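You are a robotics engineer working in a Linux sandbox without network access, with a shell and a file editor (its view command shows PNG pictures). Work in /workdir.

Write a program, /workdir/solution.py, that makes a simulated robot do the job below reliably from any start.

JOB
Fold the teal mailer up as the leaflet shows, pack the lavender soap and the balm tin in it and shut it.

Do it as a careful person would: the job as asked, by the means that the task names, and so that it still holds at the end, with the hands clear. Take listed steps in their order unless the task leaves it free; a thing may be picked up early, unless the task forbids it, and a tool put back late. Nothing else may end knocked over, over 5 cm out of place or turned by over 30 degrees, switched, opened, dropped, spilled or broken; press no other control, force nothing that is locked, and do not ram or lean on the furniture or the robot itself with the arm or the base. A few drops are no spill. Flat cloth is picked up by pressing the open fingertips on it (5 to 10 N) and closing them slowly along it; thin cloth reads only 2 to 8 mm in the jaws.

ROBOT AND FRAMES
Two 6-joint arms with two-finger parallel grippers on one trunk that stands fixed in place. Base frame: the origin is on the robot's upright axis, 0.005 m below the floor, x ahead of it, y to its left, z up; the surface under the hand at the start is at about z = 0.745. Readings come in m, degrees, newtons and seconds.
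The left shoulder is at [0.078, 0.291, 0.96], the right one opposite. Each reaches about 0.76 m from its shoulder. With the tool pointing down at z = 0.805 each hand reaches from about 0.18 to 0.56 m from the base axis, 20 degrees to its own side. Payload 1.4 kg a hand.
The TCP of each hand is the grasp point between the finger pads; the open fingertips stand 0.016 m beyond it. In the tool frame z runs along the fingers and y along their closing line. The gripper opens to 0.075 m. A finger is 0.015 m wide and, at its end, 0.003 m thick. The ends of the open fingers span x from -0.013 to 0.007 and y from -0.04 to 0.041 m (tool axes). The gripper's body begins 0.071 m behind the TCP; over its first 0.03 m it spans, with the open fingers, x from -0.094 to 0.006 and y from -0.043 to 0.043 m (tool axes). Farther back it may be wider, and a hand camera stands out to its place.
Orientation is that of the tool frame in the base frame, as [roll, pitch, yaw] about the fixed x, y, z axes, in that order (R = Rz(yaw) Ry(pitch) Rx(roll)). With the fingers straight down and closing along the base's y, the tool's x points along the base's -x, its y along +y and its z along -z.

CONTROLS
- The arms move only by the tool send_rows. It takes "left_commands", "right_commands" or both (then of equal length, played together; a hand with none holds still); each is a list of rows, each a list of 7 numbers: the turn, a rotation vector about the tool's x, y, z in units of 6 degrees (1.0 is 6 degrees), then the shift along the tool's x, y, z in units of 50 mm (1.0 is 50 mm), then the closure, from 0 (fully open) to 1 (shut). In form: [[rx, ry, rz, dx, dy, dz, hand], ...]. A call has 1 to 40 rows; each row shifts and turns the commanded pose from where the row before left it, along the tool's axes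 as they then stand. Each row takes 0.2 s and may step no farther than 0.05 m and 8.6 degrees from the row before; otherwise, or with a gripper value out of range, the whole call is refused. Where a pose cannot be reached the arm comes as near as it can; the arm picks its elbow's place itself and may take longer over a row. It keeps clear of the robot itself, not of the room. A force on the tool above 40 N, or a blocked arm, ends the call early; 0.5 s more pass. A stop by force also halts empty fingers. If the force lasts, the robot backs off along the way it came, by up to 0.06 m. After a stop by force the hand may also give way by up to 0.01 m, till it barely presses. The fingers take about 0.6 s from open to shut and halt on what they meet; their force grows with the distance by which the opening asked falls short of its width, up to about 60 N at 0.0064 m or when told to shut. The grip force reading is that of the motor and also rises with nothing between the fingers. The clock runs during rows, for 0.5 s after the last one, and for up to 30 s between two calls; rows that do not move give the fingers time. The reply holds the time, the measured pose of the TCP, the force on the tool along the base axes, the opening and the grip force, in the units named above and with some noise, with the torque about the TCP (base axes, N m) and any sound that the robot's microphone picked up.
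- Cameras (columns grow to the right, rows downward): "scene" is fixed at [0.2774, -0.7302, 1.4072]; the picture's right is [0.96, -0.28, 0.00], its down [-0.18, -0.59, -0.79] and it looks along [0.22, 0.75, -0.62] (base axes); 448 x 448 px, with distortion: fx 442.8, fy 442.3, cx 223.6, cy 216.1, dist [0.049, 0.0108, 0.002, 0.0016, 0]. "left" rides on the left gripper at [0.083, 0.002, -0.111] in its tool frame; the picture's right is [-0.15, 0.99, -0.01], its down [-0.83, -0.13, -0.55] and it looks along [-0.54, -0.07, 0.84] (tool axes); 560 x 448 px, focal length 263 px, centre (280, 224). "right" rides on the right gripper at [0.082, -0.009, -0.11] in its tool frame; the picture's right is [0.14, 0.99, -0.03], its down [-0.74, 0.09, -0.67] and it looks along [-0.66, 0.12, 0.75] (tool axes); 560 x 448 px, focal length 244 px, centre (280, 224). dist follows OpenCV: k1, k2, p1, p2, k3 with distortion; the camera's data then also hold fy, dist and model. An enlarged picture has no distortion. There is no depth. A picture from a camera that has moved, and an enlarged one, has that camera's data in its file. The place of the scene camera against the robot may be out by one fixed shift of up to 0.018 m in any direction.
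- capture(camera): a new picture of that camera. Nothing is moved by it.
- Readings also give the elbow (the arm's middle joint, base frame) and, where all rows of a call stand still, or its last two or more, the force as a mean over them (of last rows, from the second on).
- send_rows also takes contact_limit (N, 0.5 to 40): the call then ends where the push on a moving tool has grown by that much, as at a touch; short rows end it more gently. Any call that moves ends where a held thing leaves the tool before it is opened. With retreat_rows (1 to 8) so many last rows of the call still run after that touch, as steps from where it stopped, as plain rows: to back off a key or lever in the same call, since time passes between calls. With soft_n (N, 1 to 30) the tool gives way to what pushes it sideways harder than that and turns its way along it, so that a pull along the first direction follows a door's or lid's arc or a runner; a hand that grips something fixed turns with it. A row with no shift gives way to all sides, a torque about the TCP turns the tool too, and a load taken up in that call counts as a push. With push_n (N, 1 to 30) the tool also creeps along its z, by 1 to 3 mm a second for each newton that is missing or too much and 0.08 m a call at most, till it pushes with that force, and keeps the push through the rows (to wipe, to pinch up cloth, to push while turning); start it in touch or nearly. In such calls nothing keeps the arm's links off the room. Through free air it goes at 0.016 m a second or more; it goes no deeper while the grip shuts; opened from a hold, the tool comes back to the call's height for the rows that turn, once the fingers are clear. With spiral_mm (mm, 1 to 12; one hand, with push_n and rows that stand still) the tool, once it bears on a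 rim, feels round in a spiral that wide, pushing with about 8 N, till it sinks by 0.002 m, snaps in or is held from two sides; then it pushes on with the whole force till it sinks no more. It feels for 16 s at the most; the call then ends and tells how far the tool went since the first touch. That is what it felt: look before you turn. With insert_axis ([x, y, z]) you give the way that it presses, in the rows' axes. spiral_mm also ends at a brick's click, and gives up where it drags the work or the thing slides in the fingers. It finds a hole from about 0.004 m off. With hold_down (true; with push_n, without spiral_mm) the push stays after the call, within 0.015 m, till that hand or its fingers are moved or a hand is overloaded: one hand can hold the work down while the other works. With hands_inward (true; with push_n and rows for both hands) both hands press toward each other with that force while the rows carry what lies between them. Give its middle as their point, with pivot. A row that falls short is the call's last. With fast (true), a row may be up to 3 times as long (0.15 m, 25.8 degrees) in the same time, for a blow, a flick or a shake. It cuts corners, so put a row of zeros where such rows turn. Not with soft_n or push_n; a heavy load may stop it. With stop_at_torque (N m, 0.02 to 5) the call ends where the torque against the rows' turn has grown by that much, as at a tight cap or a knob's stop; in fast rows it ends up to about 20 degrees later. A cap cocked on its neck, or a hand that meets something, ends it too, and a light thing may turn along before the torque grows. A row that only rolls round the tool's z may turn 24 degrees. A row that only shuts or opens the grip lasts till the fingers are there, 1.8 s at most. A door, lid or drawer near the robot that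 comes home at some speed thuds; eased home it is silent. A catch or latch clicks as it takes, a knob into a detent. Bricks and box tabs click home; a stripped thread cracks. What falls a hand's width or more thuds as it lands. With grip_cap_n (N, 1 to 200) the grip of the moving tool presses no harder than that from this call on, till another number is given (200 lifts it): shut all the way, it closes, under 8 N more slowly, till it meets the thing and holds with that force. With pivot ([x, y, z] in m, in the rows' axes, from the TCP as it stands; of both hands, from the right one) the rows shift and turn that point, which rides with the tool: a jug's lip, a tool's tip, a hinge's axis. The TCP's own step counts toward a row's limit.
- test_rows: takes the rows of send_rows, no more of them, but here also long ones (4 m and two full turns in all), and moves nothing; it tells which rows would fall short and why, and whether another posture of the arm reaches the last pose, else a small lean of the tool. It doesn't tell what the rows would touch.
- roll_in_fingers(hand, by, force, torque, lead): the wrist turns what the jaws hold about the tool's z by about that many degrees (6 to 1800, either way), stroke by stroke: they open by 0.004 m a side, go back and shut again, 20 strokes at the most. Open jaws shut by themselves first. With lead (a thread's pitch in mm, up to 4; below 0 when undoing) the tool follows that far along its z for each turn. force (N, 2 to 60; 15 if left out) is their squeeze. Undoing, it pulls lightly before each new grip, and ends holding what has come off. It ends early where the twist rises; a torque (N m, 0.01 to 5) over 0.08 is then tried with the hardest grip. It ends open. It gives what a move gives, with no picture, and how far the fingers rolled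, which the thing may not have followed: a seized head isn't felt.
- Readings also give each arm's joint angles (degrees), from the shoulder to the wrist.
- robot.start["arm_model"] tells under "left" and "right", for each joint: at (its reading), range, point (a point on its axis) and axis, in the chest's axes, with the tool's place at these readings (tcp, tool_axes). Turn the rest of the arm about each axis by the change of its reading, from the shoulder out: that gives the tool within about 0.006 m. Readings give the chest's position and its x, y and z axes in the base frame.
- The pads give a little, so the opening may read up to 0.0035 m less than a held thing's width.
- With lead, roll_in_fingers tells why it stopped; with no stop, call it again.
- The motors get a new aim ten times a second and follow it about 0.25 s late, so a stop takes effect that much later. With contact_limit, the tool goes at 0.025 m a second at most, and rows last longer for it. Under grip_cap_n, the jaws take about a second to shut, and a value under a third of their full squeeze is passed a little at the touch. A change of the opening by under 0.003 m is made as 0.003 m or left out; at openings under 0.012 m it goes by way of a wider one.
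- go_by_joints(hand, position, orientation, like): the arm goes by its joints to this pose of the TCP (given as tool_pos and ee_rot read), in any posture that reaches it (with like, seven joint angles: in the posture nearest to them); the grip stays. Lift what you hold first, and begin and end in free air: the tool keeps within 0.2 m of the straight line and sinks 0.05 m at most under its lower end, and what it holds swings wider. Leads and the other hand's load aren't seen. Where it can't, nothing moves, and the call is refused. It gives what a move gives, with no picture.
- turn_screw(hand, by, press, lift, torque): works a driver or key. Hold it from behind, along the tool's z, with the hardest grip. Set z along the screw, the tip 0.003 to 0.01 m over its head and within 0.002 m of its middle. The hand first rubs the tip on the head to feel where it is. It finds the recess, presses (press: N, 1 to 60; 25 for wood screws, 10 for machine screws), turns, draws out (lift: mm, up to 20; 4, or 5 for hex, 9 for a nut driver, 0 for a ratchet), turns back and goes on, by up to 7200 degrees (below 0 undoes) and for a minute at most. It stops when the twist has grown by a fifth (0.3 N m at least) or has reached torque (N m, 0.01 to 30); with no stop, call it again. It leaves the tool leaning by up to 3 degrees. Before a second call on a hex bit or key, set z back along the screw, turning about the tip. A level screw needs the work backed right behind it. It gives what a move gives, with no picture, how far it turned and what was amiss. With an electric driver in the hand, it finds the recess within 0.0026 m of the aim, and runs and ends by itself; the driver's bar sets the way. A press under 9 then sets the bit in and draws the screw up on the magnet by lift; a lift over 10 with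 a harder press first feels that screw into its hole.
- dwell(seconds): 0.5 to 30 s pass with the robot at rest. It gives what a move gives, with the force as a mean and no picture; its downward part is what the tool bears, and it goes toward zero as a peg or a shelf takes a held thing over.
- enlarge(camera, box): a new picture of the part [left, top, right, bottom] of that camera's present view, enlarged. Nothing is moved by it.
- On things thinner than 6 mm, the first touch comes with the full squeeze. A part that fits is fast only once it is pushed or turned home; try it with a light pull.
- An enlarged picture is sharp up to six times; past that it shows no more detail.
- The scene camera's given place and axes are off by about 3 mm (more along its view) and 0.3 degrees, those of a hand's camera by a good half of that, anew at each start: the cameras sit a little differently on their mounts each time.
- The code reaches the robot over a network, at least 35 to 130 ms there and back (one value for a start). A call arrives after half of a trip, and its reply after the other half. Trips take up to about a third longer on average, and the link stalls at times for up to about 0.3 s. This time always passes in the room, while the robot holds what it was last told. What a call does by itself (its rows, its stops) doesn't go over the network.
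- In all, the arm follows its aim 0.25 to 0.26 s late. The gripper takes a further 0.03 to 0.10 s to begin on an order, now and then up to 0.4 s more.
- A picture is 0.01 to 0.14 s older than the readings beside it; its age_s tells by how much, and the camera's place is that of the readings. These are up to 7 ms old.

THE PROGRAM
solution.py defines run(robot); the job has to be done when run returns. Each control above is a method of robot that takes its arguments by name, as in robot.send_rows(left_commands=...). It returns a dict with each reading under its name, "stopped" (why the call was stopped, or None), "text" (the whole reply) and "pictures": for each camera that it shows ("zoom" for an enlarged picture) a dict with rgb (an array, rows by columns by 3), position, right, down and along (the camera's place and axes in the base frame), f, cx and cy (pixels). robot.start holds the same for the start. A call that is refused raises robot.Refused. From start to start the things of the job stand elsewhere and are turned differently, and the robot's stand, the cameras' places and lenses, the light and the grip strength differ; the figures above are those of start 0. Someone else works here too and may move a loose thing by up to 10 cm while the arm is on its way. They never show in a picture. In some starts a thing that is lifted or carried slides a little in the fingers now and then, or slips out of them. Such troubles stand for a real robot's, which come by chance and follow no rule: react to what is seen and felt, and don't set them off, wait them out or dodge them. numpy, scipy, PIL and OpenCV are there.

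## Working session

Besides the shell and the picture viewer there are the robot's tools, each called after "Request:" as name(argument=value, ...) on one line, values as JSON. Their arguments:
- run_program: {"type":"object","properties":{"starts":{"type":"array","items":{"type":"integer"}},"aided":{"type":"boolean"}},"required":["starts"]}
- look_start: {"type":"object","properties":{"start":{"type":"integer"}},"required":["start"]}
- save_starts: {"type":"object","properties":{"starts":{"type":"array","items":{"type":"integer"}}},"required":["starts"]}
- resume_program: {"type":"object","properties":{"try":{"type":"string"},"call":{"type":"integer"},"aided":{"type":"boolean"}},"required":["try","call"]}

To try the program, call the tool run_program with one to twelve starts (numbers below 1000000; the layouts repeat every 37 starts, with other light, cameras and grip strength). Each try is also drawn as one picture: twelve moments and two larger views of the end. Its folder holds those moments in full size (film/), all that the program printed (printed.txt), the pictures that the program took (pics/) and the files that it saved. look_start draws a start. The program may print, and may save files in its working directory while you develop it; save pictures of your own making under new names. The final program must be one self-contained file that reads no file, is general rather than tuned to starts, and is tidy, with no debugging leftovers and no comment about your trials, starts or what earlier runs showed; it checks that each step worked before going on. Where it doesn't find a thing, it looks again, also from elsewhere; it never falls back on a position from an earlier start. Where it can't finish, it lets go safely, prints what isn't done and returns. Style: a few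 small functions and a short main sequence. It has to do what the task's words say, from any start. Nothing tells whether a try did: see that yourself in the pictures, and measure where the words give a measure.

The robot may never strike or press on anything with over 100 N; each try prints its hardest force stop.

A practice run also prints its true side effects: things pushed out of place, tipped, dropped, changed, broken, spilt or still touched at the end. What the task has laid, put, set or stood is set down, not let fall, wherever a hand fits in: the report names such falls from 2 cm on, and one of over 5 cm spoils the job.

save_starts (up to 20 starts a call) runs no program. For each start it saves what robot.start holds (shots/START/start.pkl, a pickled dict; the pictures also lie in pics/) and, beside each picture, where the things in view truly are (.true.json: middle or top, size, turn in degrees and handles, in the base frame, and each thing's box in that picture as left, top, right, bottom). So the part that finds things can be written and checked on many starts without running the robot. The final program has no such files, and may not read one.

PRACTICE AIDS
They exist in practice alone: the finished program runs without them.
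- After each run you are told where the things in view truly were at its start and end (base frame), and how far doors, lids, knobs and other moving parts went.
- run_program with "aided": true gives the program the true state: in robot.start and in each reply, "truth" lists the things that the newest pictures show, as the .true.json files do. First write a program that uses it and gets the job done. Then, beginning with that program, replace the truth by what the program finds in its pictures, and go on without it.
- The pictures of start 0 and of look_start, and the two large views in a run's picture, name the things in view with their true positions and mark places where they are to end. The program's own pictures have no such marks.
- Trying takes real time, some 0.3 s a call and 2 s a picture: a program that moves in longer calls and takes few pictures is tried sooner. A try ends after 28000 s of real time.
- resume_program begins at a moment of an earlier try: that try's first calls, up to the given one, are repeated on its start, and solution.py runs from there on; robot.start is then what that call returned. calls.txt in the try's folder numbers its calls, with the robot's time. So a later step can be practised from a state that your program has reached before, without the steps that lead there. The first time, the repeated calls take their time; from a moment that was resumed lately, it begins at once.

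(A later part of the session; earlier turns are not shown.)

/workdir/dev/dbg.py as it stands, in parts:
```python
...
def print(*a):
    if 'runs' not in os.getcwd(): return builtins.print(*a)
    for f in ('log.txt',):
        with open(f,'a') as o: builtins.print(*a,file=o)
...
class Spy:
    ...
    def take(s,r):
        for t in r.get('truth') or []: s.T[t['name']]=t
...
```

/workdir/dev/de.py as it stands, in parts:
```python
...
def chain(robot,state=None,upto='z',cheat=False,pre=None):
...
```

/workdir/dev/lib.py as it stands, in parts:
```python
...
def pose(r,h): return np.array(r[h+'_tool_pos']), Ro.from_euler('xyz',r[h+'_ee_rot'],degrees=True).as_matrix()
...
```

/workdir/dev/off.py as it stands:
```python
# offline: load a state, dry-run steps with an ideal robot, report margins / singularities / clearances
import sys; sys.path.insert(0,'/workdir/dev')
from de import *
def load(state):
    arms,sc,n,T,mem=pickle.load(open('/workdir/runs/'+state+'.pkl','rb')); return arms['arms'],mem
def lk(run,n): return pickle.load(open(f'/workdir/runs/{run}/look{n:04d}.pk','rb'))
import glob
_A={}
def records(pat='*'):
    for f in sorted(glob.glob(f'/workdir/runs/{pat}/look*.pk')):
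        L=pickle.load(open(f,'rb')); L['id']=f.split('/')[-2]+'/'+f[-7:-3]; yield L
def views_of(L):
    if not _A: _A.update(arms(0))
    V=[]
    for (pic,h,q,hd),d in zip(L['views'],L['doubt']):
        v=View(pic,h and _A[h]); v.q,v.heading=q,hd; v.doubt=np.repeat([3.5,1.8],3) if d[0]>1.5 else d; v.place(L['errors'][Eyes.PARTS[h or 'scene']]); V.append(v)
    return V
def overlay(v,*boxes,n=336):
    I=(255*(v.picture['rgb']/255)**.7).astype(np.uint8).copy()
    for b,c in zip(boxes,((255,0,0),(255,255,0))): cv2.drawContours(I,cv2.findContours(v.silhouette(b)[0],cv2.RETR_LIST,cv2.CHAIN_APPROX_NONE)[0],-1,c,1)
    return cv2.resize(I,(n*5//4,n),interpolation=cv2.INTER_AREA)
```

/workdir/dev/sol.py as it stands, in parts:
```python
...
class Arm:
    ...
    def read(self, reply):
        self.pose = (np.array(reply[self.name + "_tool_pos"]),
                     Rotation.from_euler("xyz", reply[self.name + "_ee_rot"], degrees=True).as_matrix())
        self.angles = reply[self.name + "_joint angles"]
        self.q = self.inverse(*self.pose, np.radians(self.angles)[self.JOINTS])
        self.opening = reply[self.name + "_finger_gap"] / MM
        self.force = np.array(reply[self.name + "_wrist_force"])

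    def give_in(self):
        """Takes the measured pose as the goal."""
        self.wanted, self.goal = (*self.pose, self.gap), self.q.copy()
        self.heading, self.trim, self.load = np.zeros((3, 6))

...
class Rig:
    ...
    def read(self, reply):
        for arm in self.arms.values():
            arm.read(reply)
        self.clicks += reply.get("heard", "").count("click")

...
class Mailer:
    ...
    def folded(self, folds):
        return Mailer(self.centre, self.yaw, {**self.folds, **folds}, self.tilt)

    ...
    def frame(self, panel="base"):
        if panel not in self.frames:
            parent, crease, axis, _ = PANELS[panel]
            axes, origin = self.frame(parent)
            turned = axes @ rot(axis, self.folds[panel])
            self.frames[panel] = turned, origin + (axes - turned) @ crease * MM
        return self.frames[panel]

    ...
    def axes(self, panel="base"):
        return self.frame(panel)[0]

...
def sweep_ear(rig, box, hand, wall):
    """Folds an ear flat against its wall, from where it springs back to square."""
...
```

Request:
resume_program(try="105_start8", call=273, aided=true)

```text
start 8: the program ran to its end; ended at 403 s after 43 calls; force stops 0; side effects: gift right front ear is still touched; gift right back ear is still touched; picture: runs/107_start8/film.png
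truly, at the start (base frame, m): teal mailer middle [0.469, -0.003, 0.738], turned -131.0 degrees; lavender soap middle [0.368, -0.319, 0.748], turned 37.0 degrees; teal mailer inside top [0.472, -0.005, 0.74], turned -131.0 degrees; balm tin middle [0.411, 0.317, 0.746], turned -84.0 degrees; teal mailer right inner wall middle [0.343, -0.147, 0.738], turned to 0.0 degrees (shut 90.0, open 0.0); teal mailer right wall top middle [0.366, -0.121, 0.738], turned to 0.0 degrees (shut 90.0, open 0.0); teal mailer right outer wall middle [0.39, -0.094, 0.738], turned to -0.0 degrees (shut 90.0, open 0.0); teal mailer right front ear middle [0.331, -0.028, 0.738], turned to -0.0 degrees (shut 90.0, open 0.0); teal mailer front wall middle [0.402, 0.056, 0.738], turned to 0.0 degrees (shut 90.0, open 0.0); teal mailer right back ear middle [0.463, -0.143, 0.738], turned to 0.0 degrees (shut 90.0, open 0.0); teal mailer left front ear middle [0.475, 0.138, 0.738], turned to -0.0 degrees (shut 90.0, open 0.0); teal mailer right lid wing middle [0.536, -0.195, 0.738], turned to 0.0 degrees (shut 90.0, open 0.0); teal mailer back wall middle [0.536, -0.061, 0.738], turned to -0.0 degrees (shut 90.0, open 0.0); teal mailer left outer wall middle [0.549, 0.089, 0.738], turned to -0.0 degrees (shut 90.0, open 0.0); teal mailer lid middle [0.602, -0.119, 0.738], turned to -0.0 degrees (shut 90.0, open 0.0); teal mailer left wall top middle [0.572, 0.116, 0.738], turned to 0.0 degrees (shut 90.0, open 0.0)
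truly, at the end (base frame, m): teal mailer middle [0.369, -0.005, 0.738], turned -91.0 degrees; lavender soap middle [0.466, -0.406, 0.748], turned -1.0 degrees; balm tin middle [0.483, 0.388, 0.746], turned -105.0 degrees; teal mailer right back ear middle [0.403, -0.09, 0.772], turned to 90.8 degrees (shut 90.0, open 0.0); teal mailer right outer wall middle [0.368, -0.126, 0.738], turned to 0.2 degrees (shut 90.0, open 0.0); teal mailer right front ear middle [0.334, -0.088, 0.771], turned to 92.3 degrees (shut 90.0, open 0.0); teal mailer right wall top middle [0.367, -0.162, 0.738], turned to 0.0 degrees (shut 90.0, open 0.0); teal mailer back wall middle [0.429, -0.006, 0.771], turned to 84.2 degrees (shut 90.0, open 0.0); teal mailer right lid wing middle [0.438, -0.107, 0.858], turned to 0.0 degrees (shut 90.0, open 0.0); teal mailer right inner wall middle [0.366, -0.197, 0.739], turned to -0.0 degrees (shut 90.0, open 0.0); teal mailer front wall middle [0.31, -0.004, 0.77], turned to 85.3 degrees (shut 90.0, open 0.0); teal mailer lid middle [0.439, -0.006, 0.858], turned to -1.2 degrees (shut 90.0, open 0.0); teal mailer left back ear middle [0.405, 0.079, 0.772], turned to 90.6 degrees (shut 90.0, open 0.0); teal mailer left front ear middle [0.336, 0.08, 0.772], turned to 90.9 degrees (shut 90.0, open 0.0); teal mailer tuck flap middle [0.449, -0.006, 0.941], turned to -0.3 degrees (shut 90.0, open 0.0); teal mailer left outer wall middle [0.371, 0.116, 0.739], turned to 0.3 degrees (shut 90.0, open 0.0)
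truly, parts that move: teal mailer right inner wall turns from 90 (shut) to 0 (open) degrees: 0 at the start, 0 to 0 on the way, -0 at the end; teal mailer right wall top turns from 90 (shut) to 0 (open) degrees: 0 at the start, 0 to 0 on the way, 0 at the end; teal mailer right outer wall turns from 90 (shut) to 0 (open) degrees: -0 at the start, -1.1 to 0.2 on the way, 0.2 at the end; teal mailer right front ear turns from 90 (shut) to 0 (open) degrees: -0 at the start, -1.2 to 172 on the way, 92.3 at the end; teal mailer front wall turns from 90 (shut) to 0 (open) degrees: 0 at the start, 0 to 92.4 on the way, 85.3 at the end; teal mailer right back ear turns from 90 (shut) to 0 (open) degrees: 0 at the start, -1.4 to 172 on the way, 90.8 at the end; teal mailer left front ear turns from 90 (shut) to 0 (open) degrees: -0 at the start, -1.2 to 172 on the way, 90.9 at the end; teal mailer right lid wing turns from 90 (shut) to 0 (open) degrees: 0 at the start, 0 to 0 on the way, 0 at the end
```

```bash
cd /workdir && dev/lg 1; grep -A14 "MARK.*/d" runs/105_start8/log.txt | cut -c1-200
```

```text
=== 107_start8
> clamp_ears
[277] . box[370 -4 738] y-91 l[-65 65 148] e[-2 -6 -2] f[-1 1 7] g2.2 F57 B86
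[278] . box[370 -4 738] y-90 l[-65 58 147] e[-2 -13 -3] f[-2 3 12] g2.2 F57 B92 L-9
[279] . box[370 -4 738] y-90 r[229 -21 129] e[150 -42 32] f[-1 0 1] g24.1 F57 B92 L-9
[280] . box[370 -4 738] y-90 r[137 17 95] e[58 -4 -1] f[0 -1 1] g24.1 F57 B92 L-9
[281] . box[370 -4 738] y-90 r[79 16 91] e[0 -5 -6] f[0 1 1] g24.1 F57 B92 L-9
[282] . box[370 -4 738] y-90 r[80 19 50] e[1 23 28] f[1 1 2] g24.1 F57 B92 L-9
[283] . box[370 -4 738] y-90 r[81 -5 22] e[2 -1 -1] f[0 0 1] g24.1 F57 B92 L-9
[284] . box[370 -4 738] y-90 r[79 -3 16] e[0 -36 2] f[1 0 2] g24.1 F58 B92 L-9
[285] . box[370 -4 738] y-90 r[79 8 21] e[0 -25 7] f[2 -1 4] g24.1 F65 B92 L-9 fe+95
[286] . box[370 -4 738] y-90 r[80 14 19] e[1 -19 4] f[-1 -1 3] g24.1 F71 B92 L-9
[287] . box[370 -4 738] y-90 r[81 17 17] e[2 -15 3] f[0 -1 4] g24.1 F74 B92 L-9
[288] . box[370 -4 738] y-90 r[82 21 16] e[3 -12 1] f[0 -1 5] g24.1 F78 B92 L-9
[289] . box[370 -4 738] y-90 r[82 27 14] e[3 -6 0] f[0 -1 4] g24.1 F84 B92 L-9
[290] . box[370 -4 738] y-90 r[82 33 12] e[3 0 -2] f[1 0 5] g24.1 F89 B92 L-9
[291] . box[370 -4 738] y-90 r[81 34 12] e[2 2 -3] f[0 0 5] g24.1 F91 B92 L-9
[292] . box[370 -4 738] y-90 l[-64 57 147] e[-1 -14 -3] f[0 5 14] g2.2 r[81 36 11] e[2 3 -4] f[0 0 6] g24.1 F92 B92 L-9
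[293] . box[370 -4 738] y-90 l[-64 58 147] e[-1 -13 -3] f[0 3 8] g2.2 F92 B92 L-9
[294] . box[370 -4 738] y-90 l[-64 58 147] e[-1 -14 -3] f[-2 3 10] g2.2 F92 B92 L-10
[296] . box[370 -4 738] y-90 l[-63 59 148] e[-1 -15 -2] f[-1 0 8] g2.2 F92 B92 L-10
[297] . box[370 -4 738] y-90 l[-64 60 148] e[-2 -15 -2] f[-1 -1 6] g2.2 F92 B92 L-10
[298] . box[370 -4 738] y-90 l[-64 62 148] e[-2 -14 -2] f[0 -1 6] g2.2 F92 B92 L-10
[299] . box[370 -4 738] y-90 l[-64 65 148] e[-2 -12 -2] f[0 -2 4] g2.2 F92 B90 L-8
[300] . box[370 -4 738] y-90 l[-64 70 148] e[-1 -8 -2] f[-1 -1 3] g1.9 F92 B84
[301] . box[370 -4 738] y-90 r[81 36 11] e[2 3 -4] f[0 -1 7] g24.1 F92 B84
[302] . box[370 -4 738] y-90 r[80 35 11] e[1 4 -3] f[0 0 4] g24.1 F92 B84
[303] . box[370 -4 738] y-90 r[81 35 12] e[2 5 -3] f[0 1 2] g24.1 F92 B84
[304] . box[370 -4 738] y-90 r[82 35 13] e[3 5 -2] f[-2 1 2] g24.1 F91 B84
[305] . box[370 -4 738] y-90 r[82 32 13] e[3 4 -2] f[-1 1 2] g24.1 F89 B84 fe+86
[306] . box[370 -4 738] y-90 r[82 30 14] e[3 2 -1] f[-1 2 2] g24.1 F87 B84 fe+86
[307] . box[369 -5 738] y-91 r[78 30 15] e[1 2 -1] f[-2 0 1] g2.2 F85 B84
[308] . box[369 -5 738] y-91 l[-64 72 149] e[1 0 1] f[0 -3 1] g1.9 r[79 29 13] e[0 -1 -1] f[0 0 10] g1.9 F85 B84
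[309] . box[369 -5 738] y-91 l[-65 70 148] e[0 -2 0] f[-1 -2 0] g40.0 F85 B84
[310] . box[369 -5 738] y-91 l[-131 82 224] e[0 3 1] f[0 -2 0] g40.0 F85 B84
[311] . box[369 -5 738] y-91 l[-229 15 226] e[55 88 29] f[-1 1 1] g0.7 F85 B84
[312] . box[369 -5 738] y-91 l[-283 -75 198] e[1 -2 1] f[0 1 0] g0.7 F85 B84
[315] clamp_ears box[369 -5 738] y-91 F85 B84 | d[ 0.4 -0.1 0. ] dy0.1
MARK 105_start8/d call 273
[303] clamp_ears box[363 -3 738] y-91 t0 F78 B86 L-3 fe+90 be+90 fe-91 be-90
      look d[0.6 0.2 0. ] dy-0.1 F81/78
   # 320 {'stopped': 'stopped in row 2 (left hand): the held thing left the tool; the commanded pose is now the measured one'}
   # 323 {'stopped': 'stopped in row 4 (left hand): the held thing left the tool; the commanded pose is now the measured one'}
EXC Failure('the tabs of a side wall do not click') ['<lambda>:58', 'fold_side:1197', 'press_ridge:1174']
[355] exc box[365 -4 738] y-92 t0 l[-92 14 16] e[0 -1 2] f[-1 -4 13] g9.2 r[80 35 11] e[2 0 0] f[2 1 13] g2.2 F82 B85 L-3 fe+89 be+90 fe-90 be-90 o-90 t-68 i-112
```

```bash
cd /workdir && cat dev/evl.py && dev/py - <<'E'
from off import *
for L in records('10[2-7]*'):
    if L['who']!='clamp_ears': continue
    t=L['truth']; o=L['id']+f" x{t.centre[0]*1000:.0f} moved{(t.axes().T@(t.centre-L['before'].centre)*1000).round(1)} F0 {L['before'].folds['front']:.0f} F{t.folds['front']:.1f} B{t.folds['back']:.1f}"
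    for h,(w,g) in L['hands'].items():
        if g>1.3:
            p=w.tip+w.axes@Arm.PALM; A,O=t.frame('front'); o+=f" {h} palm {(A.T@(p-O)*1000).round(1)}"
    V=views_of(L); e=L['expected']
    for sp in (10,):
        play=[sp if c in('front','back','lid') else 0 for c in CREASES]
        for exp in (e,e.folded({'front':80})):
            f=fit(list(map(copy,V)),exp,np.concatenate([[10,10,0,4],play,*(v.doubt for v in V)])); o+=f" | F{f.box.folds['front']:.1f} B{f.box.folds['back']:.1f}"
    print(o)
E
```

```text
from off import *
from multiprocessing import Pool
MAIN=('front','back','lid')
def snap(b):
    f={k:(v if (k in MAIN and abs(v)>6 or k=='lid' and b.folds['back']>30) else min((0,90,95,104,172) if k=='tuck' or k[0]=='wing' else (0,90),key=lambda a:abs(a-v))) for k,v in b.folds.items()}
    if f['back']>30 and not f['lid']: f['lid']=-2
    return Mailer(b.centre,b.yaw,f)
def eyes_of(L):
    e=Eyes.__new__(Eyes); e.box=snap(L['before']); V=views_of(L); e.views=lambda *a:V; e.latest=V; return e
def one(L):
    t=L['truth']; out={}; Q=[]; f0=sol.fit
    def f(*a): r=f0(*a); Q.append((r.matched,r.missed)); return r
    sol.fit=f; rng=np.random.default_rng(int(L['id'][-4:]))
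    for name in sys.argv[2:] or ['same']:
        e=eyes_of(L); x=snap(L['expected']); Q.clear()
        if name=='moved':
            by=np.r_[(rot(Z,rng.uniform(0,360))@X*rng.uniform(40,100)),rng.normal()*5,np.zeros(16)]; x=x.changed(by); e.box=e.box.changed(by)
        b=e.look(x)
        out[name]=[np.linalg.norm((b.centre-t.centre)[:2])/MM,wrap(b.yaw-t.yaw),*[b.folds[c]-t.folds[c] for c in MAIN],np.linalg.norm(b.at(0,212,0,'lid')-t.at(0,212,0,'lid'))/MM,10*Q[0][1]/Q[0][0]]
    sol.fit=f0
    return L['id'],L['who'],out
if __name__=='__main__':
    R=Pool(2).map(one,list(records(sys.argv[1])),4)
    for n in R[0][2]:
        E=np.abs([r[2][n] for r in R]); print(f'{n:8}','rms',np.sqrt((E**2).mean(0)),'95%',np.percentile(E,95,0),'max',E.max(0))
        for i,w,o in R:
            if (np.abs(o[n])>[5,1.6,15,5,7,8,99]).any(): print(i,w,np.array(o[n]))
102_start1/0300 x394 moved[-3.3  2.   0. ] F0 56 F69.2 B63.4 right palm [  87.4 -118.4   13.5] | F93.7 B65.0 | F71.7 B66.0
102_start2/0296 x382 moved[ 0.3 -1.8  0. ] F0 57 F85.5 B86.9 right palm [  85.7 -115.5   13.3] | F85.6 B86.2 | F85.5 B86.2
102_start3/0305 x388 moved[-1.8  2.7  0. ] F0 57 F73.7 B63.1 right palm [  85.  -118.5   12.6] | F83.6 B63.9 | F83.9 B63.9
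102_start7/0259 x380 moved[ 0.2 -3.6  0. ] F0 57 F86.3 B87.3 right palm [  83.8 -117.4   15.8] | F83.8 B86.9 | F77.7 B86.7
103_start5/0326 x390 moved[-0.7  3.9  0. ] F0 57 F68.9 B63.1 right palm [  84.5 -118.    15.5] | F73.1 B63.2 | F69.6 B63.2
104_start5/0298 x385 moved[ 0.9 -1.2  0. ] F0 57 F85.9 B87.3 right palm [  85.  -117.7   15.9] | F82.5 B87.2 | F79.5 B87.2
105_start1/0284 x383 moved[ 1. -1.  0.] F0 57 F86.6 B90.0 right palm [  85.7 -117.8   16.1] | F85.8 B89.6 | F72.0 B89.6
105_start10/0293 x376 moved[-0.3  0.3  0. ] F0 58 F86.8 B87.0 left palm [ -84.2 -116.8   14.8] | F87.4 B86.6 | F87.4 B86.6
105_start11/0293 x388 moved[1.4 0.1 0. ] F0 57 F56.5 B89.2 right palm [ 86.2 -96.5  35. ] | F56.6 B88.6 | F56.5 B88.6
105_start3/0287 x386 moved[1.1 0.2 0. ] F0 57 F86.0 B84.5 right palm [  82.6 -117.7   15.8] | F82.8 B84.5 | F80.2 B84.5
105_start6/0258 x379 moved[ 0.7 -3.3  0. ] F0 58 F86.6 B87.8 right palm [  86.2 -118.8   17.6] | F95.3 B88.4 | F89.8 B88.3
105_start8/0303 x363 moved[ -2.7 -16.9   0. ] F0 57 F77.7 B85.5 right palm [  86.9 -107.9   39.3] | F81.0 B84.5 | F80.3 B84.5
107_start8/0315 x369 moved[ -0.7 -10.9   0. ] F0 57 F85.3 B84.2 right palm [  85.6 -114.6   26.1] | F83.5 B83.4 | F75.1 B83.4
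```

```bash
cd /workdir && for s in 8 1 10; do sed -n '/MARK.*\/c /,/MARK.*\/e /p' runs/105_start$s/log.txt | tr '\n' '~' | sed 's/~ *look/ |/g' | tr '~' '\n' | cut -c1-170; done
```

```text
MARK 105_start8/c call 209
[214] square_up box[380 -6 740] y-92 t1 F71 B81 L5 | d[-0.6 2.1 -2. ] dy-0.3 
[218] square_up box[378 -4 738] y-92 t0 F71 B82 L5 | d[0.8 0.1 0. ] dy-0.1 
[238] fold_ears box[381 -4 738] y-92 t0 F56 B80 L8 fe-91 be-91 | d[ 0.1 -0.1 0. ] dy-0.0 
judge be- [-21]
judge fe- [-7]
[249] square_up box[381 -6 738] y-91 t0 F56 B79 L8 fe-91 be-91 | d[0.7 0.2 0. ] dy-0.0 
[253] square_up box[381 -6 738] y-91 t0 F56 B80 L9 fe-91 be-91 | d[ 0.6 -0.3 0. ] dy-0.3 
[273] fold_ears box[380 -5 738] y-91 t0 F56 B77 L11 fe+90 be+90 fe-91 be-91 | d[ 0.9 -0.1 0. ] dy-0.0 
judge be+ [-24]
judge fe+ [-10]
MARK 105_start8/d call 273
[303] clamp_ears box[363 -3 738] y-91 t0 F78 B86 L-3 fe+90 be+90 fe-91 be-90 | d[0.6 0.2 0. ] dy-0.1 F81/78
   # 320 {'stopped': 'stopped in row 2 (left hand): the held thing left the tool; the commanded pose is now the measured one'}
   # 323 {'stopped': 'stopped in row 4 (left hand): the held thing left the tool; the commanded pose is now the measured one'}
EXC Failure('the tabs of a side wall do not click') ['<lambda>:58', 'fold_side:1197', 'press_ridge:1174']
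[355] exc box[365 -4 738] y-92 t0 l[-92 14 16] e[0 -1 2] f[-1 -4 13] g9.2 r[80 35 11] e[2 0 0] f[2 1 13] g2.2 F82 B85 L-3 fe+89 be+90 fe-90 be-90 o-90 t-68 i-112
MARK 105_start1/c call 192
[197] square_up box[378 -4 749] y-92 t1 F70 B82 L4 | d[-1.1 4.6 -1. ] dy0.6 B85/82 L1/4
[201] square_up box[378 0 748] y-92 t0 F70 B80 L8 | d[0.9 2.9 0. ] dy0.4 F77/70 B84/80 L2/8
[217] fold_ears box[384 0 748] y-93 t0 F56 B77 L12 fe-91 be-91 | d[0.1 2.5 0. ] dy0.8 B82/77 L5/12
judge be- [-22]
judge fe- [-4]
[228] square_up box[380 -7 748] y-91 t0 F57 B78 L10 fe-91 be-91 | d[0.2 0.1 0. ] dy-0.3 
[232] square_up box[380 -6 748] y-91 t0 F57 B79 L9 fe-91 be-91 | d[ 0.6 -0.4 0. ] dy-0.2 
[251] fold_ears box[381 -6 748] y-91 t0 F56 B76 L13 fe+91 be+91 fe-91 be-90 | d[ 0. -0. 0.] dy-0.0 
judge be+ [-26]
judge fe+ [-6]
MARK 105_start1/d call 251
[284] clamp_ears box[380 -7 748] y-90 t0 F87 B90 L-3 fe+93 be+92 fe-91 be-90 | d[-0.1 0. 0. ] dy-0.0 fe+90/93
   # 305 {'heard': 'click, click'}
[311] fold_side box[381 -8 748] y-90 t0 F87 B90 L-3 fe+93 be+92 fe-90 be-90 o-90 t-90 i-90 | d[ 1.2 -0.3 0. ] dy-0.2 fe+90/93
MARK 105_start1/e call 311
MARK 105_start10/c call 181
[186] square_up box[392 4 747] y-88 t1 F70 B83 L4 | d[ 1.3 2.5 -1. ] dy0.8 
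[190] square_up box[389 4 747] y-88 t1 F70 B83 L4 | d[ 0.8 0.5 -1. ] dy0.2 
[207] fold_ears box[384 6 747] y-88 t1 F58 B77 L9 fe+91 be+91 | d[ 0.8 -1.8 -1. ] dy0.1 
judge be+ [-32]
judge fe+ [-3]
[218] square_up box[387 7 746] y-90 t0 F58 B77 L10 fe+91 be+91 | d[ 0.2 -0.3 0. ] dy0.2 
[222] square_up box[388 7 746] y-90 t0 F58 B79 L9 fe+91 be+91 | d[-0.7 -0.7 0. ] dy0.1 
[241] fold_ears box[387 7 746] y-90 t0 F56 B76 L12 fe+91 be+91 fe-90 be-90 | d[ 0.3 -1.3 0. ] dy0.1 
judge be- [-23]
judge fe- [0]
[245] square_up box[387 5 747] y-90 t1 F56 B77 L10 fe+91 be+91 fe-90 be-90 | d[-1.9 0.1 -1. ] dy-0.0 fe-0/90
[249] square_up box[386 6 746] y-91 t0 F56 B78 L10 fe+91 be+91 fe-90 be-90 | d[-1. 0.4 0. ] dy0.1 fe-0/90
[261] fold_ears box[384 7 746] y-91 t0 F57 B77 L10 fe+91 be+91 fe-95 be-90 | d[-0.7 -1.3 0. ] dy0.1 fe-90/95
judge be- [-23]
judge fe- [-1]
MARK 105_start10/d call 261
[293] clamp_ears box[383 8 746] y-91 t0 F87 B87 L-3 fe+91 be+91 fe-92 be-91 | d[-0.8 1.2 0. ] dy-0.2 
   # 309 {'right hand out of reach, approached as far as the arm can': "row 1 (row 1: the arm can't take that pose from this posture; short by 0.0 m and 4.0 degrees)"}
   # 316 {'stopped': 'stopped in row 4 (right hand): the held thing left the tool; the commanded pose is now the measured one'}
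   # 319 {'heard': 'click, click'}
[325] fold_side box[384 9 746] y-90 t0 F87 B86 L-3 fe+90 be+90 o+90 t+85 i+96 fe-92 be-91 | d[-0.9 -0.7 0. ] dy-0.1 t+90/85 i+90/96
MARK 105_start10/e call 325
```

```bash
cd /workdir && cat > solution.py <<'E'
import sys; sys.path.insert(0,'/workdir/dev')
from de import *
def run(robot):
    def pre(d):
        f=sol.sweep_ear
        def w(rig,box,hand,wall):
            if wall=='front': d.verbose,d.chunk=True,3
            f(rig,box,hand,wall); d.verbose,d.chunk=False,40
        sol.sweep_ear=w
    chain(robot,'105_start11/c',upto='d',pre=pre)
E
ls runs/105_start11/film; sed -n '240,262p' runs/105_start11/calls.txt | cut -c1-120
```

```text
00_0s.png
01_27s.png
02_51s.png
03_67s.png
04_94s.png
05_119s.png
06_152s.png
07_190s.png
08_253s.png
09_297s.png
10_367s.png
11_448s.png
240 310.7 s enlarge
241 310.8 s capture
242 311.0 s capture
243 313.4 s send_rows
244 315.6 s send_rows
245 316.4 s send_rows
246 317.2 s send_rows
247 317.9 s send_rows
248 322.8 s send_rows
249 324.6 s send_rows
250 326.2 s send_rows
251 327.6 s send_rows
252 329.6 s send_rows
253 330.4 s send_rows
254 331.2 s send_rows
255 336.6 s send_rows
256 338.4 s send_rows
257 339.8 s send_rows
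258 342.2 s send_rows
259 342.3 s enlarge
260 342.4 s capture
261 342.5 s capture
262 342.8 s enlarge
```

Request:
resume_program(try="105_start11", call=200, aided=true)

```text
start 11: the program ran to its end; ended at 357 s after 84 calls; force stops 0; side effects: gift lid is still touched; gift flap is still touched; picture: runs/108_start11/film.png
truly, at the start (base frame, m): teal mailer middle [0.345, -0.018, 0.74], turned -104.0 degrees; lavender soap middle [0.251, -0.329, 0.75], turned 178.0 degrees; teal mailer inside top [0.349, -0.019, 0.741], turned -104.0 degrees; balm tin middle [0.483, 0.165, 0.748], turned -169.0 degrees; teal mailer right inner wall middle [0.299, -0.205, 0.74], turned to 0.0 degrees (shut 90.0, open 0.0); teal mailer right wall top middle [0.307, -0.17, 0.74], turned to 0.0 degrees (shut 90.0, open 0.0); teal mailer right outer wall middle [0.316, -0.136, 0.74], turned to -0.0 degrees (shut 90.0, open 0.0); teal mailer right back ear middle [0.404, -0.146, 0.74], turned to 0.0 degrees (shut 90.0, open 0.0); teal mailer right front ear middle [0.233, -0.104, 0.74], turned to -0.0 degrees (shut 90.0, open 0.0); teal mailer right lid wing middle [0.492, -0.159, 0.74], turned to 0.0 degrees (shut 90.0, open 0.0); teal mailer back wall middle [0.432, -0.04, 0.74], turned to -0.0 degrees (shut 90.0, open 0.0); teal mailer front wall middle [0.259, 0.003, 0.74], turned to 0.0 degrees (shut 90.0, open 0.0); teal mailer lid middle [0.516, -0.061, 0.74], turned to -0.0 degrees (shut 90.0, open 0.0); teal mailer tuck flap middle [0.598, -0.081, 0.74], turned to -0.0 degrees (shut 90.0, open 0.0); teal mailer left back ear middle [0.457, 0.068, 0.74], turned to 0.0 degrees (shut 90.0, open 0.0); teal mailer left outer wall middle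 [0.374, 0.099, 0.74], turned to -0.0 degrees (shut 90.0, open 0.0)
truly, at the end (base frame, m): teal mailer middle [0.382, -0.005, 0.74], turned -89.0 degrees; lavender soap middle [0.466, -0.401, 0.75], turned 180.0 degrees; teal mailer inside top [0.386, -0.005, 0.741], turned -89.0 degrees; balm tin middle [0.467, 0.393, 0.748], turned -169.0 degrees; teal mailer left lid wing middle [0.453, 0.097, 0.858], turned to 0.6 degrees (shut 90.0, open 0.0); teal mailer tuck flap middle [0.457, -0.004, 0.942], turned to -0.3 degrees (shut 90.0, open 0.0); teal mailer lid middle [0.454, -0.004, 0.858], turned to 11.0 degrees (shut 90.0, open 0.0); teal mailer left back ear middle [0.42, 0.081, 0.776], turned to 90.4 degrees (shut 90.0, open 0.0); teal mailer back wall middle [0.446, -0.004, 0.771], turned to 77.3 degrees (shut 90.0, open 0.0); teal mailer right lid wing middle [0.456, -0.105, 0.858], turned to 0.1 degrees (shut 90.0, open 0.0); teal mailer left front ear middle [0.328, 0.079, 0.779], turned to 90.9 degrees (shut 90.0, open 0.0); teal mailer left outer wall middle [0.38, 0.116, 0.74], turned to 0.4 degrees (shut 90.0, open 0.0); teal mailer right back ear middle [0.422, -0.089, 0.776], turned to 90.6 degrees (shut 90.0, open 0.0); teal mailer left wall top middle [0.38, 0.152, 0.74], turned to -0.0 degrees (shut 90.0, open 0.0); teal mailer front wall middle [0.308, -0.006, 0.766], turned to 56.5 degrees (shut 90.0, open 0.0); teal mailer left inner wall middle [0.379, 0.187, 0.74], turned to 0.0 degrees (shut 90.0, open 0.0)
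truly, parts that move: teal mailer right inner wall turns from 90 (shut) to 0 (open) degrees: 0 at the start, 0 to 0 on the way, -0 at the end; teal mailer right wall top turns from 90 (shut) to 0 (open) degrees: 0 at the start, 0 to 0 on the way, -0 at the end; teal mailer right outer wall turns from 90 (shut) to 0 (open) degrees: -0 at the start, -0 to 0.7 on the way, 0.6 at the end; teal mailer right back ear turns from 90 (shut) to 0 (open) degrees: 0 at the start, -1.4 to 172 on the way, 90.6 at the end; teal mailer right front ear turns from 90 (shut) to 0 (open) degrees: -0 at the start, -1.1 to 172 on the way, 90.7 at the end; teal mailer right lid wing turns from 90 (shut) to 0 (open) degrees: 0 at the start, 0 to 0.1 on the way, 0.1 at the end; teal mailer back wall turns from 90 (shut) to 0 (open) degrees: -0 at the start, -0.3 to 109.2 on the way, 77.3 at the end; teal mailer front wall turns from 90 (shut) to 0 (open) degrees: 0 at the start, 0 to 82 on the way, 56.5 at the end
```

```bash
cd /workdir && dev/lg 1
```

```text
=== 108_start11
[207] square_up box[379 -5 741] y-90 t1 F70 B82 L4 | d[-0.7 3.3 -1. ] dy-0.4 
[211] square_up box[378 -3 740] y-91 F70 B78 L9 | d[1. 0.9 0. ] dy-0.0 
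[220] . box[382 -3 740] y-92 l[-182 -66 67] e[-1 27 2] f[-1 0 0] g0.0 F70 B74 L14
[221] . box[382 -3 740] y-92 l[-181 -94 62] e[0 -1 -3] f[-1 1 -1] g0.0 F70 B74 L14
[222] . box[382 -3 740] y-92 l[-162 -96 44] e[-30 -4 20] f[-1 0 1] g0.0 F70 B74 L14
[223] . box[382 -3 740] y-92 l[-140 -95 27] e[-9 -3 3] f[-1 1 0] g0.0 F70 B74 L14
[224] . box[382 -3 740] y-92 l[-133 -96 22] e[-2 -4 -3] f[0 0 2] g0.0 F70 B74 L14
[225] . box[382 -3 740] y-92 l[-131 -92 25] e[0 0 1] f[0 0 -1] g0.0 F70 B74 L14
[226] . box[382 -3 740] y-92 l[-132 -78 15] e[-80 -22 -2] f[1 -1 0] g0.0 F70 B74 L14
[227] . box[382 -3 740] y-92 l[-132 -57 17] e[-79 -1 1] f[0 -2 -2] g0.0 F78 B75 L14 fe-12
[228] . box[382 -3 742] y-92 t2 l[-125 -40 20] e[-73 16 6] f[0 -2 1] g0.0 F82 B77 L14 fe-38
[229] . box[382 -3 740] y-92 l[-110 -25 25] e[-58 31 9] f[-1 -1 1] g0.0 F80 B75 L14 fe-71
[230] . box[382 -3 740] y-92 l[-89 -26 27] e[-36 30 11] f[-1 -2 0] g0.0 F71 B75 L14 fe-100
[231] . box[382 -3 740] y-92 l[-69 -37 26] e[-16 18 9] f[-2 -1 0] g0.0 F64 B75 L14 fe-131
[232] . box[382 -3 740] y-92 l[-58 -54 18] e[-5 1 2] f[-1 0 1] g0.0 F58 B75 L14 fe-162
[233] . box[382 -3 740] y-92 l[-55 -64 14] e[-3 -8 -2] f[-3 1 5] g0.0 F42 B74 L14 fe-172
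[234] . box[382 -3 740] y-92 l[-73 -30 24] e[40 0 1] f[0 2 0] g0.0 F56 B75 L14 fe-123
[235] . box[381 -3 740] y-92 l[-114 -35 17] e[-1 -5 -5] f[1 0 -1] g0.0 F56 B74 L14
[236] . box[381 -3 740] y-92 l[-174 -31 47] e[19 0 -11] f[1 0 -1] g0.0 F56 B74 L14
[237] . box[381 -3 740] y-92 l[-194 -27 56] e[-1 3 -2] f[0 -1 -1] g0.0 F56 B74 L14
[241] fold_ears box[381 -3 740] y-92 F56 B74 L14 | d[0.2 0.1 0. ] dy-0.0 
judge be- [-24]
judge fe- [-8]
[252] square_up box[381 -5 740] y-90 F56 B79 L8 | d[ 1.4 -0.2 0. ] dy0.2 
[256] square_up box[381 -5 740] y-89 F56 B80 L8 | d[ 1.2 -0.8 0. ] dy-0.1 
[263] . box[382 -5 740] y-89 r[175 -62 67] e[1 31 5] f[1 1 0] g0.0 F57 B77 L11
[264] . box[382 -5 740] y-89 r[175 -89 63] e[2 4 1] f[1 0 -1] g0.0 F57 B77 L11
[265] . box[382 -5 740] y-89 r[154 -95 44] e[30 -2 22] f[2 1 1] g0.0 F57 B77 L11
[266] . box[382 -5 740] y-89 r[132 -95 26] e[8 -2 5] f[0 0 1] g0.0 F57 B77 L11
[267] . box[382 -5 740] y-89 r[124 -93 22] e[1 0 0] f[0 0 1] g0.0 F57 B77 L11
[268] . box[382 -5 740] y-89 r[125 -81 13] e[80 -27 -3] f[-1 0 0] g0.0 F59 B77 L11
[269] . box[382 -5 742] y-89 t2 r[124 -54 19] e[79 0 4] f[0 -1 -1] g0.0 F78 B79 L11 fe+11
[270] . box[383 -5 743] y-89 t4 r[118 -38 22] e[73 17 9] f[0 -2 0] g0.0 F80 B81 L11 fe+37
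[271] . box[383 -5 740] y-89 r[101 -22 29] e[57 33 12] f[2 -2 1] g0.0 F80 B77 L11 fe+69
[272] . box[383 -5 740] y-89 r[80 -24 29] e[35 30 13] f[1 -1 1] g0.0 F72 B77 L11 fe+97
[273] . box[383 -5 740] y-89 r[62 -37 25] e[17 17 9] f[0 0 0] g0.0 F65 B77 L11 fe+128
[274] . box[382 -5 740] y-89 r[50 -54 20] e[5 0 3] f[1 0 0] g0.0 F60 B77 L11 fe+159
[275] . box[382 -5 740] y-89 r[48 -62 15] e[3 -9 -1] f[2 0 3] g0.0 F48 B77 L11 fe+172
[276] . box[382 -5 740] y-89 r[66 -28 27] e[-39 -1 5] f[0 2 -1] g0.0 F56 B77 L11 fe+117
[277] . box[382 -5 740] y-89 r[107 -32 19] e[2 -5 -3] f[0 0 -2] g0.0 F56 B77 L11
[278] . box[382 -5 740] y-89 r[164 -24 50] e[-20 3 -7] f[0 0 -2] g0.0 F56 B77 L11
[279] . box[382 -5 740] y-89 r[185 -25 58] e[0 2 1] f[0 0 -1] g0.0 F56 B77 L11
[283] fold_ears box[382 -5 740] y-89 F56 B77 L11 | d[-0.1 -0.5 0. ] dy0.1 
judge be+ [-29]
judge fe+ [-6] <d 283>
```

```bash
cd /workdir && ls runs/105_start11 | grep -v look; cat > solution.py <<'E'
def run(robot):
    print({t['name'][12:]:t['now'] for t in robot.start['truth'] if 'now' in t})
E
dev/py - <<'E'
from off import *
for run,ns in (('105_start11',(238,242,261)),('108_start11',(252,256,283))):
  for n in ns:
    L=lk(run,n); print(n,'before F',L['before'].folds['front'],'B',L['before'].folds['back'],'truth',L['truth'].folds['front'],L['before'].centre, L['truth'].centre)
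E
```

```text
a.pkl
b.pkl
c.pkl
cal140.pk
cal31.pk
calls.txt
d.pkl
film
film.png
log.txt
pics
printed.txt
sheet0.png
solution.py
238 before F 56.296498253557665 B 74.92165312153065 truth 56.4 [0.4 0.  0.7] [0.4 0.  0.7]
242 before F 56.7618223437416 B 79.27757051572809 truth 56.4 [ 0.4 -0.   0.7] [0.4 0.  0.7]
261 before F 56.654822575776834 B 79.29475155194507 truth 56.4 [ 0.4 -0.   0.7] [0.4 0.  0.7]
252 before F 56.531361202908464 B 74.54606134487632 truth 56.5 [0.4 0.  0.7] [0.4 0.  0.7]
256 before F 56.80272542850753 B 79.08329187514576 truth 56.5 [ 0.4 -0.   0.7] [0.4 0.  0.7]
283 before F 56.854113960693795 B 79.21584313806915 truth 56.5 [ 0.4 -0.   0.7] [0.4 0.  0.7]
```

Request:
resume_program(try="105_start11", call=255, aided=true)

```text
start 11: the program ran to its end; ended at 337 s after 0 calls; force stops 0; side effects: gift front is still touched; gift lid is still touched; gift flap is still touched; picture: runs/109_start11/film.png
truly, at the start (base frame, m): teal mailer middle [0.345, -0.018, 0.74], turned -104.0 degrees; lavender soap middle [0.251, -0.329, 0.75], turned 178.0 degrees; teal mailer inside top [0.349, -0.019, 0.741], turned -104.0 degrees; balm tin middle [0.483, 0.165, 0.748], turned -169.0 degrees; teal mailer right inner wall middle [0.299, -0.205, 0.74], turned to 0.0 degrees (shut 90.0, open 0.0); teal mailer right wall top middle [0.307, -0.17, 0.74], turned to 0.0 degrees (shut 90.0, open 0.0); teal mailer right outer wall middle [0.316, -0.136, 0.74], turned to -0.0 degrees (shut 90.0, open 0.0); teal mailer right back ear middle [0.404, -0.146, 0.74], turned to 0.0 degrees (shut 90.0, open 0.0); teal mailer right front ear middle [0.233, -0.104, 0.74], turned to -0.0 degrees (shut 90.0, open 0.0); teal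 mailer right lid wing middle [0.492, -0.159, 0.74], turned to 0.0 degrees (shut 90.0, open 0.0); teal mailer back wall middle [0.432, -0.04, 0.74], turned to -0.0 degrees (shut 90.0, open 0.0); teal mailer front wall middle [0.259, 0.003, 0.74], turned to 0.0 degrees (shut 90.0, open 0.0); teal mailer lid middle [0.516, -0.061, 0.74], turned to -0.0 degrees (shut 90.0, open 0.0); teal mailer tuck flap middle [0.598, -0.081, 0.74], turned to -0.0 degrees (shut 90.0, open 0.0); teal mailer left back ear middle [0.457, 0.068, 0.74], turned to 0.0 degrees (shut 90.0, open 0.0); teal mailer left outer wall middle [0.374, 0.099, 0.74], turned to -0.0 degrees (shut 90.0, open 0.0)
truly, at the end (base frame, m): teal mailer middle [0.385, -0.003, 0.74], turned -90.0 degrees; lavender soap middle [0.466, -0.401, 0.75], turned 180.0 degrees; teal mailer inside top [0.389, -0.003, 0.741], turned -90.0 degrees; balm tin middle [0.467, 0.393, 0.748], turned -169.0 degrees; teal mailer right front ear middle [0.316, -0.111, 0.769], turned to 21.3 degrees (shut 90.0, open 0.0); teal mailer left lid wing middle [0.457, 0.098, 0.858], turned to 0.6 degrees (shut 90.0, open 0.0); teal mailer front wall middle [0.309, -0.003, 0.764], turned to 50.7 degrees (shut 90.0, open 0.0); teal mailer tuck flap middle [0.46, -0.003, 0.942], turned to -0.3 degrees (shut 90.0, open 0.0); teal mailer lid middle [0.457, -0.003, 0.858], turned to 10.4 degrees (shut 90.0, open 0.0); teal mailer right outer wall middle [0.386, -0.124, 0.74], turned to 0.3 degrees (shut 90.0, open 0.0); teal mailer right back ear middle [0.424, -0.087, 0.775], turned to 91.0 degrees (shut 90.0, open 0.0); teal mailer right wall top middle [0.386, -0.16, 0.74], turned to -0.0 degrees (shut 90.0, open 0.0); teal mailer left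 back ear middle [0.424, 0.082, 0.775], turned to 90.5 degrees (shut 90.0, open 0.0); teal mailer right inner wall middle [0.386, -0.195, 0.74], turned to -0.0 degrees (shut 90.0, open 0.0); teal mailer back wall middle [0.449, -0.003, 0.772], turned to 77.8 degrees (shut 90.0, open 0.0); teal mailer left front ear middle [0.329, 0.082, 0.78], turned to 91.0 degrees (shut 90.0, open 0.0)
truly, parts that move: teal mailer right inner wall turns from 90 (shut) to 0 (open) degrees: 0 at the start, 0 to 0 on the way, -0 at the end; teal mailer right wall top turns from 90 (shut) to 0 (open) degrees: 0 at the start, 0 to 0 on the way, -0 at the end; teal mailer right outer wall turns from 90 (shut) to 0 (open) degrees: -0 at the start, -0 to 0.3 on the way, 0.3 at the end; teal mailer right back ear turns from 90 (shut) to 0 (open) degrees: 0 at the start, -1.4 to 172 on the way, 91 at the end; teal mailer right front ear turns from 90 (shut) to 0 (open) degrees: -0 at the start, -1 to 21.3 on the way, 21.3 at the end; teal mailer right lid wing turns from 90 (shut) to 0 (open) degrees: 0 at the start, 0 to 0.1 on the way, 0.1 at the end; teal mailer back wall turns from 90 (shut) to 0 (open) degrees: -0 at the start, -0 to 82.3 on the way, 77.8 at the end; teal mailer front wall turns from 90 (shut) to 0 (open) degrees: 0 at the start, 0 to 70.2 on the way, 50.7 at the end
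{'right front ear': 21.3, 'left lid wing': 0.6, 'front wall': 50.7, 'tuck flap': -0.3, 'lid': 10.4, 'right outer wall': 0.3, 'right back ear': 91.0, 'right wall top': -0.0, 'left back ear': 90.5, 'right inner wall': -0.0, 'back wall': 77.8, 'left front ear': 91.0}
```

```bash
cd /workdir && cat > solution.py <<'E'
import sys; sys.path.insert(0,'/workdir/dev')
from off import *
def run(robot):
    d=Spy.__new__(Spy); s=d
    s.robot=robot; s.start=robot.start; s.Refused=robot.Refused; s.pics=[]; s.verbose=False; s.hook=None; s.chunk=40; s.r=robot.start
    arms,s.sc,s.n,s.T,s.mem=pickle.load(open('/workdir/runs/105_start11/d.pkl','rb')); s.rig=rig=Rig.__new__(Rig); rig.__dict__.update(arms); rig.robot=s; s.take(robot.start); s.n=250
    rig.read(robot.start); a=rig['right']; a.give_in(); a.command=a.pose
    rig.read(d.go_by_joints(hand='right',position=a.pose[0].tolist(),orientation=Rotation.from_matrix(a.pose[1]).as_euler('xyz',degrees=True).tolist(),like=a.angles))
    box=lk('105_start11',261)['before']
    d.verbose,d.chunk=True,2
    sol.sweep_ear(rig,box,'right','front')
E
```

```text
(no output)
```

Request:
resume_program(try="105_start11", call=250, aided=true)

```text
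start 11: the program ran to its end; ended at 353 s after 27 calls; force stops 0; side effects: gift lid is still touched; gift flap is still touched; picture: runs/110_start11/film.png
truly, at the start (base frame, m): teal mailer middle [0.345, -0.018, 0.74], turned -104.0 degrees; lavender soap middle [0.251, -0.329, 0.75], turned 178.0 degrees; teal mailer inside top [0.349, -0.019, 0.741], turned -104.0 degrees; balm tin middle [0.483, 0.165, 0.748], turned -169.0 degrees; teal mailer right inner wall middle [0.299, -0.205, 0.74], turned to 0.0 degrees (shut 90.0, open 0.0); teal mailer right wall top middle [0.307, -0.17, 0.74], turned to 0.0 degrees (shut 90.0, open 0.0); teal mailer right outer wall middle [0.316, -0.136, 0.74], turned to -0.0 degrees (shut 90.0, open 0.0); teal mailer right back ear middle [0.404, -0.146, 0.74], turned to 0.0 degrees (shut 90.0, open 0.0); teal mailer right front ear middle [0.233, -0.104, 0.74], turned to -0.0 degrees (shut 90.0, open 0.0); teal mailer right lid wing middle [0.492, -0.159, 0.74], turned to 0.0 degrees (shut 90.0, open 0.0); teal mailer back wall middle [0.432, -0.04, 0.74], turned to -0.0 degrees (shut 90.0, open 0.0); teal mailer front wall middle [0.259, 0.003, 0.74], turned to 0.0 degrees (shut 90.0, open 0.0); teal mailer lid middle [0.516, -0.061, 0.74], turned to -0.0 degrees (shut 90.0, open 0.0); teal mailer tuck flap middle [0.598, -0.081, 0.74], turned to -0.0 degrees (shut 90.0, open 0.0); teal mailer left back ear middle [0.457, 0.068, 0.74], turned to 0.0 degrees (shut 90.0, open 0.0); teal mailer left outer wall middle [0.374, 0.099, 0.74], turned to -0.0 degrees (shut 90.0, open 0.0)
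truly, at the end (base frame, m): teal mailer middle [0.385, -0.002, 0.74], turned -90.0 degrees; lavender soap middle [0.466, -0.401, 0.75], turned 180.0 degrees; teal mailer inside top [0.389, -0.002, 0.741], turned -90.0 degrees; balm tin middle [0.467, 0.393, 0.748], turned -169.0 degrees; teal mailer left lid wing middle [0.457, 0.098, 0.858], turned to 0.6 degrees (shut 90.0, open 0.0); teal mailer right inner wall middle [0.384, -0.194, 0.74], turned to -0.0 degrees (shut 90.0, open 0.0); teal mailer tuck flap middle [0.46, -0.003, 0.942], turned to -0.3 degrees (shut 90.0, open 0.0); teal mailer lid middle [0.457, -0.003, 0.858], turned to 10.4 degrees (shut 90.0, open 0.0); teal mailer right wall top middle [0.384, -0.159, 0.74], turned to -0.0 degrees (shut 90.0, open 0.0); teal mailer right outer wall middle [0.384, -0.123, 0.74], turned to 0.3 degrees (shut 90.0, open 0.0); teal mailer right front ear middle [0.332, -0.086, 0.779], turned to 91.8 degrees (shut 90.0, open 0.0); teal mailer left back ear middle [0.424, 0.082, 0.775], turned to 90.4 degrees (shut 90.0, open 0.0); teal mailer right back ear middle [0.423, -0.087, 0.775], turned to 91.0 degrees (shut 90.0, open 0.0); teal mailer back wall middle [0.448, -0.003, 0.772], turned to 77.7 degrees (shut 90.0, open 0.0); teal mailer right lid wing middle [0.456, -0.104, 0.858], turned to 0.1 degrees (shut 90.0, open 0.0); teal mailer left front ear middle [0.333, 0.082, 0.779], turned to 91.0 degrees (shut 90.0, open 0.0)
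truly, parts that move: teal mailer right inner wall turns from 90 (shut) to 0 (open) degrees: 0 at the start, 0 to 0 on the way, -0 at the end; teal mailer right wall top turns from 90 (shut) to 0 (open) degrees: 0 at the start, 0 to 0 on the way, -0 at the end; teal mailer right outer wall turns from 90 (shut) to 0 (open) degrees: -0 at the start, -0 to 0.3 on the way, 0.3 at the end; teal mailer right back ear turns from 90 (shut) to 0 (open) degrees: 0 at the start, -1.4 to 172 on the way, 91 at the end; teal mailer right front ear turns from 90 (shut) to 0 (open) degrees: -0 at the start, -1 to 172 on the way, 91.8 at the end; teal mailer right lid wing turns from 90 (shut) to 0 (open) degrees: 0 at the start, 0 to 0.1 on the way, 0.1 at the end; teal mailer back wall turns from 90 (shut) to 0 (open) degrees: -0 at the start, -0 to 82.3 on the way, 77.7 at the end; teal mailer front wall turns from 90 (shut) to 0 (open) degrees: 0 at the start, 0 to 77.4 on the way, 57.6 at the end
```

```bash
cd /workdir && dev/lg 1; cat runs/110*/printed.txt
```

```text
=== 110_start11
[252] . box[386 -3 740] y-90 r[180 -25 70] e[3 65 8] f[1 1 -1] g0.0 F56 B78 L10
[253] . box[386 -3 740] y-90 r[176 -92 60] e[0 -1 -2] f[0 0 -1] g0.0 F56 B78 L10
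[254] . box[386 -3 740] y-90 r[164 -93 49] e[37 -2 28] f[1 0 0] g0.0 F56 B78 L10
[255] . box[386 -3 740] y-90 r[150 -91 38] e[24 0 17] f[1 0 0] g0.0 F56 B78 L10
[256] . box[386 -3 740] y-90 r[136 -93 26] e[10 -2 5] f[2 0 1] g0.0 F56 B78 L10
[257] . box[386 -3 740] y-90 r[128 -94 19] e[2 -4 -2] f[1 0 1] g0.0 F56 B78 L10
[258] . box[386 -3 740] y-90 r[126 -88 22] e[-1 2 1] f[1 -1 1] g0.0 F56 B78 L10
[259] . box[386 -3 740] y-90 r[126 -92 20] e[0 -2 -1] f[1 0 -1] g0.0 F56 B78 L10
[260] . box[386 -3 740] y-90 r[128 -93 19] e[1 -3 -2] f[-1 0 -2] g0.0 F56 B78 L10
[261] . box[386 -3 740] y-90 r[128 -87 12] e[81 -35 -4] f[0 -1 2] g0.0 F56 B78 L10
[262] . box[386 -3 740] y-90 r[127 -72 9] e[80 -20 -8] f[-1 -2 0] g0.0 F66 B78 L10 fe+3
[263] . box[386 -3 742] y-90 t2 r[126 -51 15] e[79 0 1] f[-1 -2 -1] g0.0 F77 B80 L10 fe+13
[264] . box[386 -3 743] y-90 t3 r[123 -41 17] e[75 11 4] f[0 -2 0] g0.0 F77 B81 L10 fe+29
[265] . box[386 -3 740] y-90 r[113 -26 25] e[66 26 8] f[1 -2 1] g0.0 F77 B78 L10 fe+55
[266] . box[386 -3 740] y-90 r[103 -20 26] e[56 32 10] f[0 -2 0] g0.0 F77 B78 L10 fe+69
[267] . box[386 -3 740] y-90 r[89 -19 28] e[42 33 12] f[1 -1 2] g0.0 F75 B78 L10 fe+86
[268] . box[386 -3 740] y-90 r[76 -25 28] e[29 27 11] f[1 -1 0] g0.0 F70 B78 L10 fe+104
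[269] . box[386 -3 740] y-90 r[64 -33 25] e[17 18 9] f[1 -1 1] g0.0 F66 B78 L10 fe+122
[270] . box[385 -3 740] y-90 r[57 -44 21] e[9 7 5] f[2 0 1] g0.0 F63 B78 L10 fe+141
[271] . box[385 -2 740] y-90 r[52 -58 16] e[3 -8 0] f[0 0 2] g0.0 F60 B78 L10 fe+169
[272] . box[385 -2 740] y-90 r[51 -61 15] e[2 -11 -1] f[2 1 2] g0.0 F54 B78 L10 fe+172
[273] . box[385 -2 740] y-90 r[58 -34 22] e[-50 -11 0] f[0 1 -1] g0.0 F58 B78 L10 fe+132
[274] . box[385 -2 740] y-90 r[82 -19 23] e[-26 3 1] f[0 2 -2] g0.0 F58 B78 L10 fe+97
[275] . box[385 -2 740] y-90 r[109 -25 17] e[1 -3 -5] f[0 2 -2] g0.0 F58 B78 L10
[276] . box[385 -2 740] y-90 r[149 -19 38] e[-40 2 -19] f[-1 -1 0] g0.0 F58 B78 L10
[277] . box[385 -2 740] y-90 r[189 -18 58] e[1 3 0] f[0 0 -1] g0.0 F58 B78 L10
```

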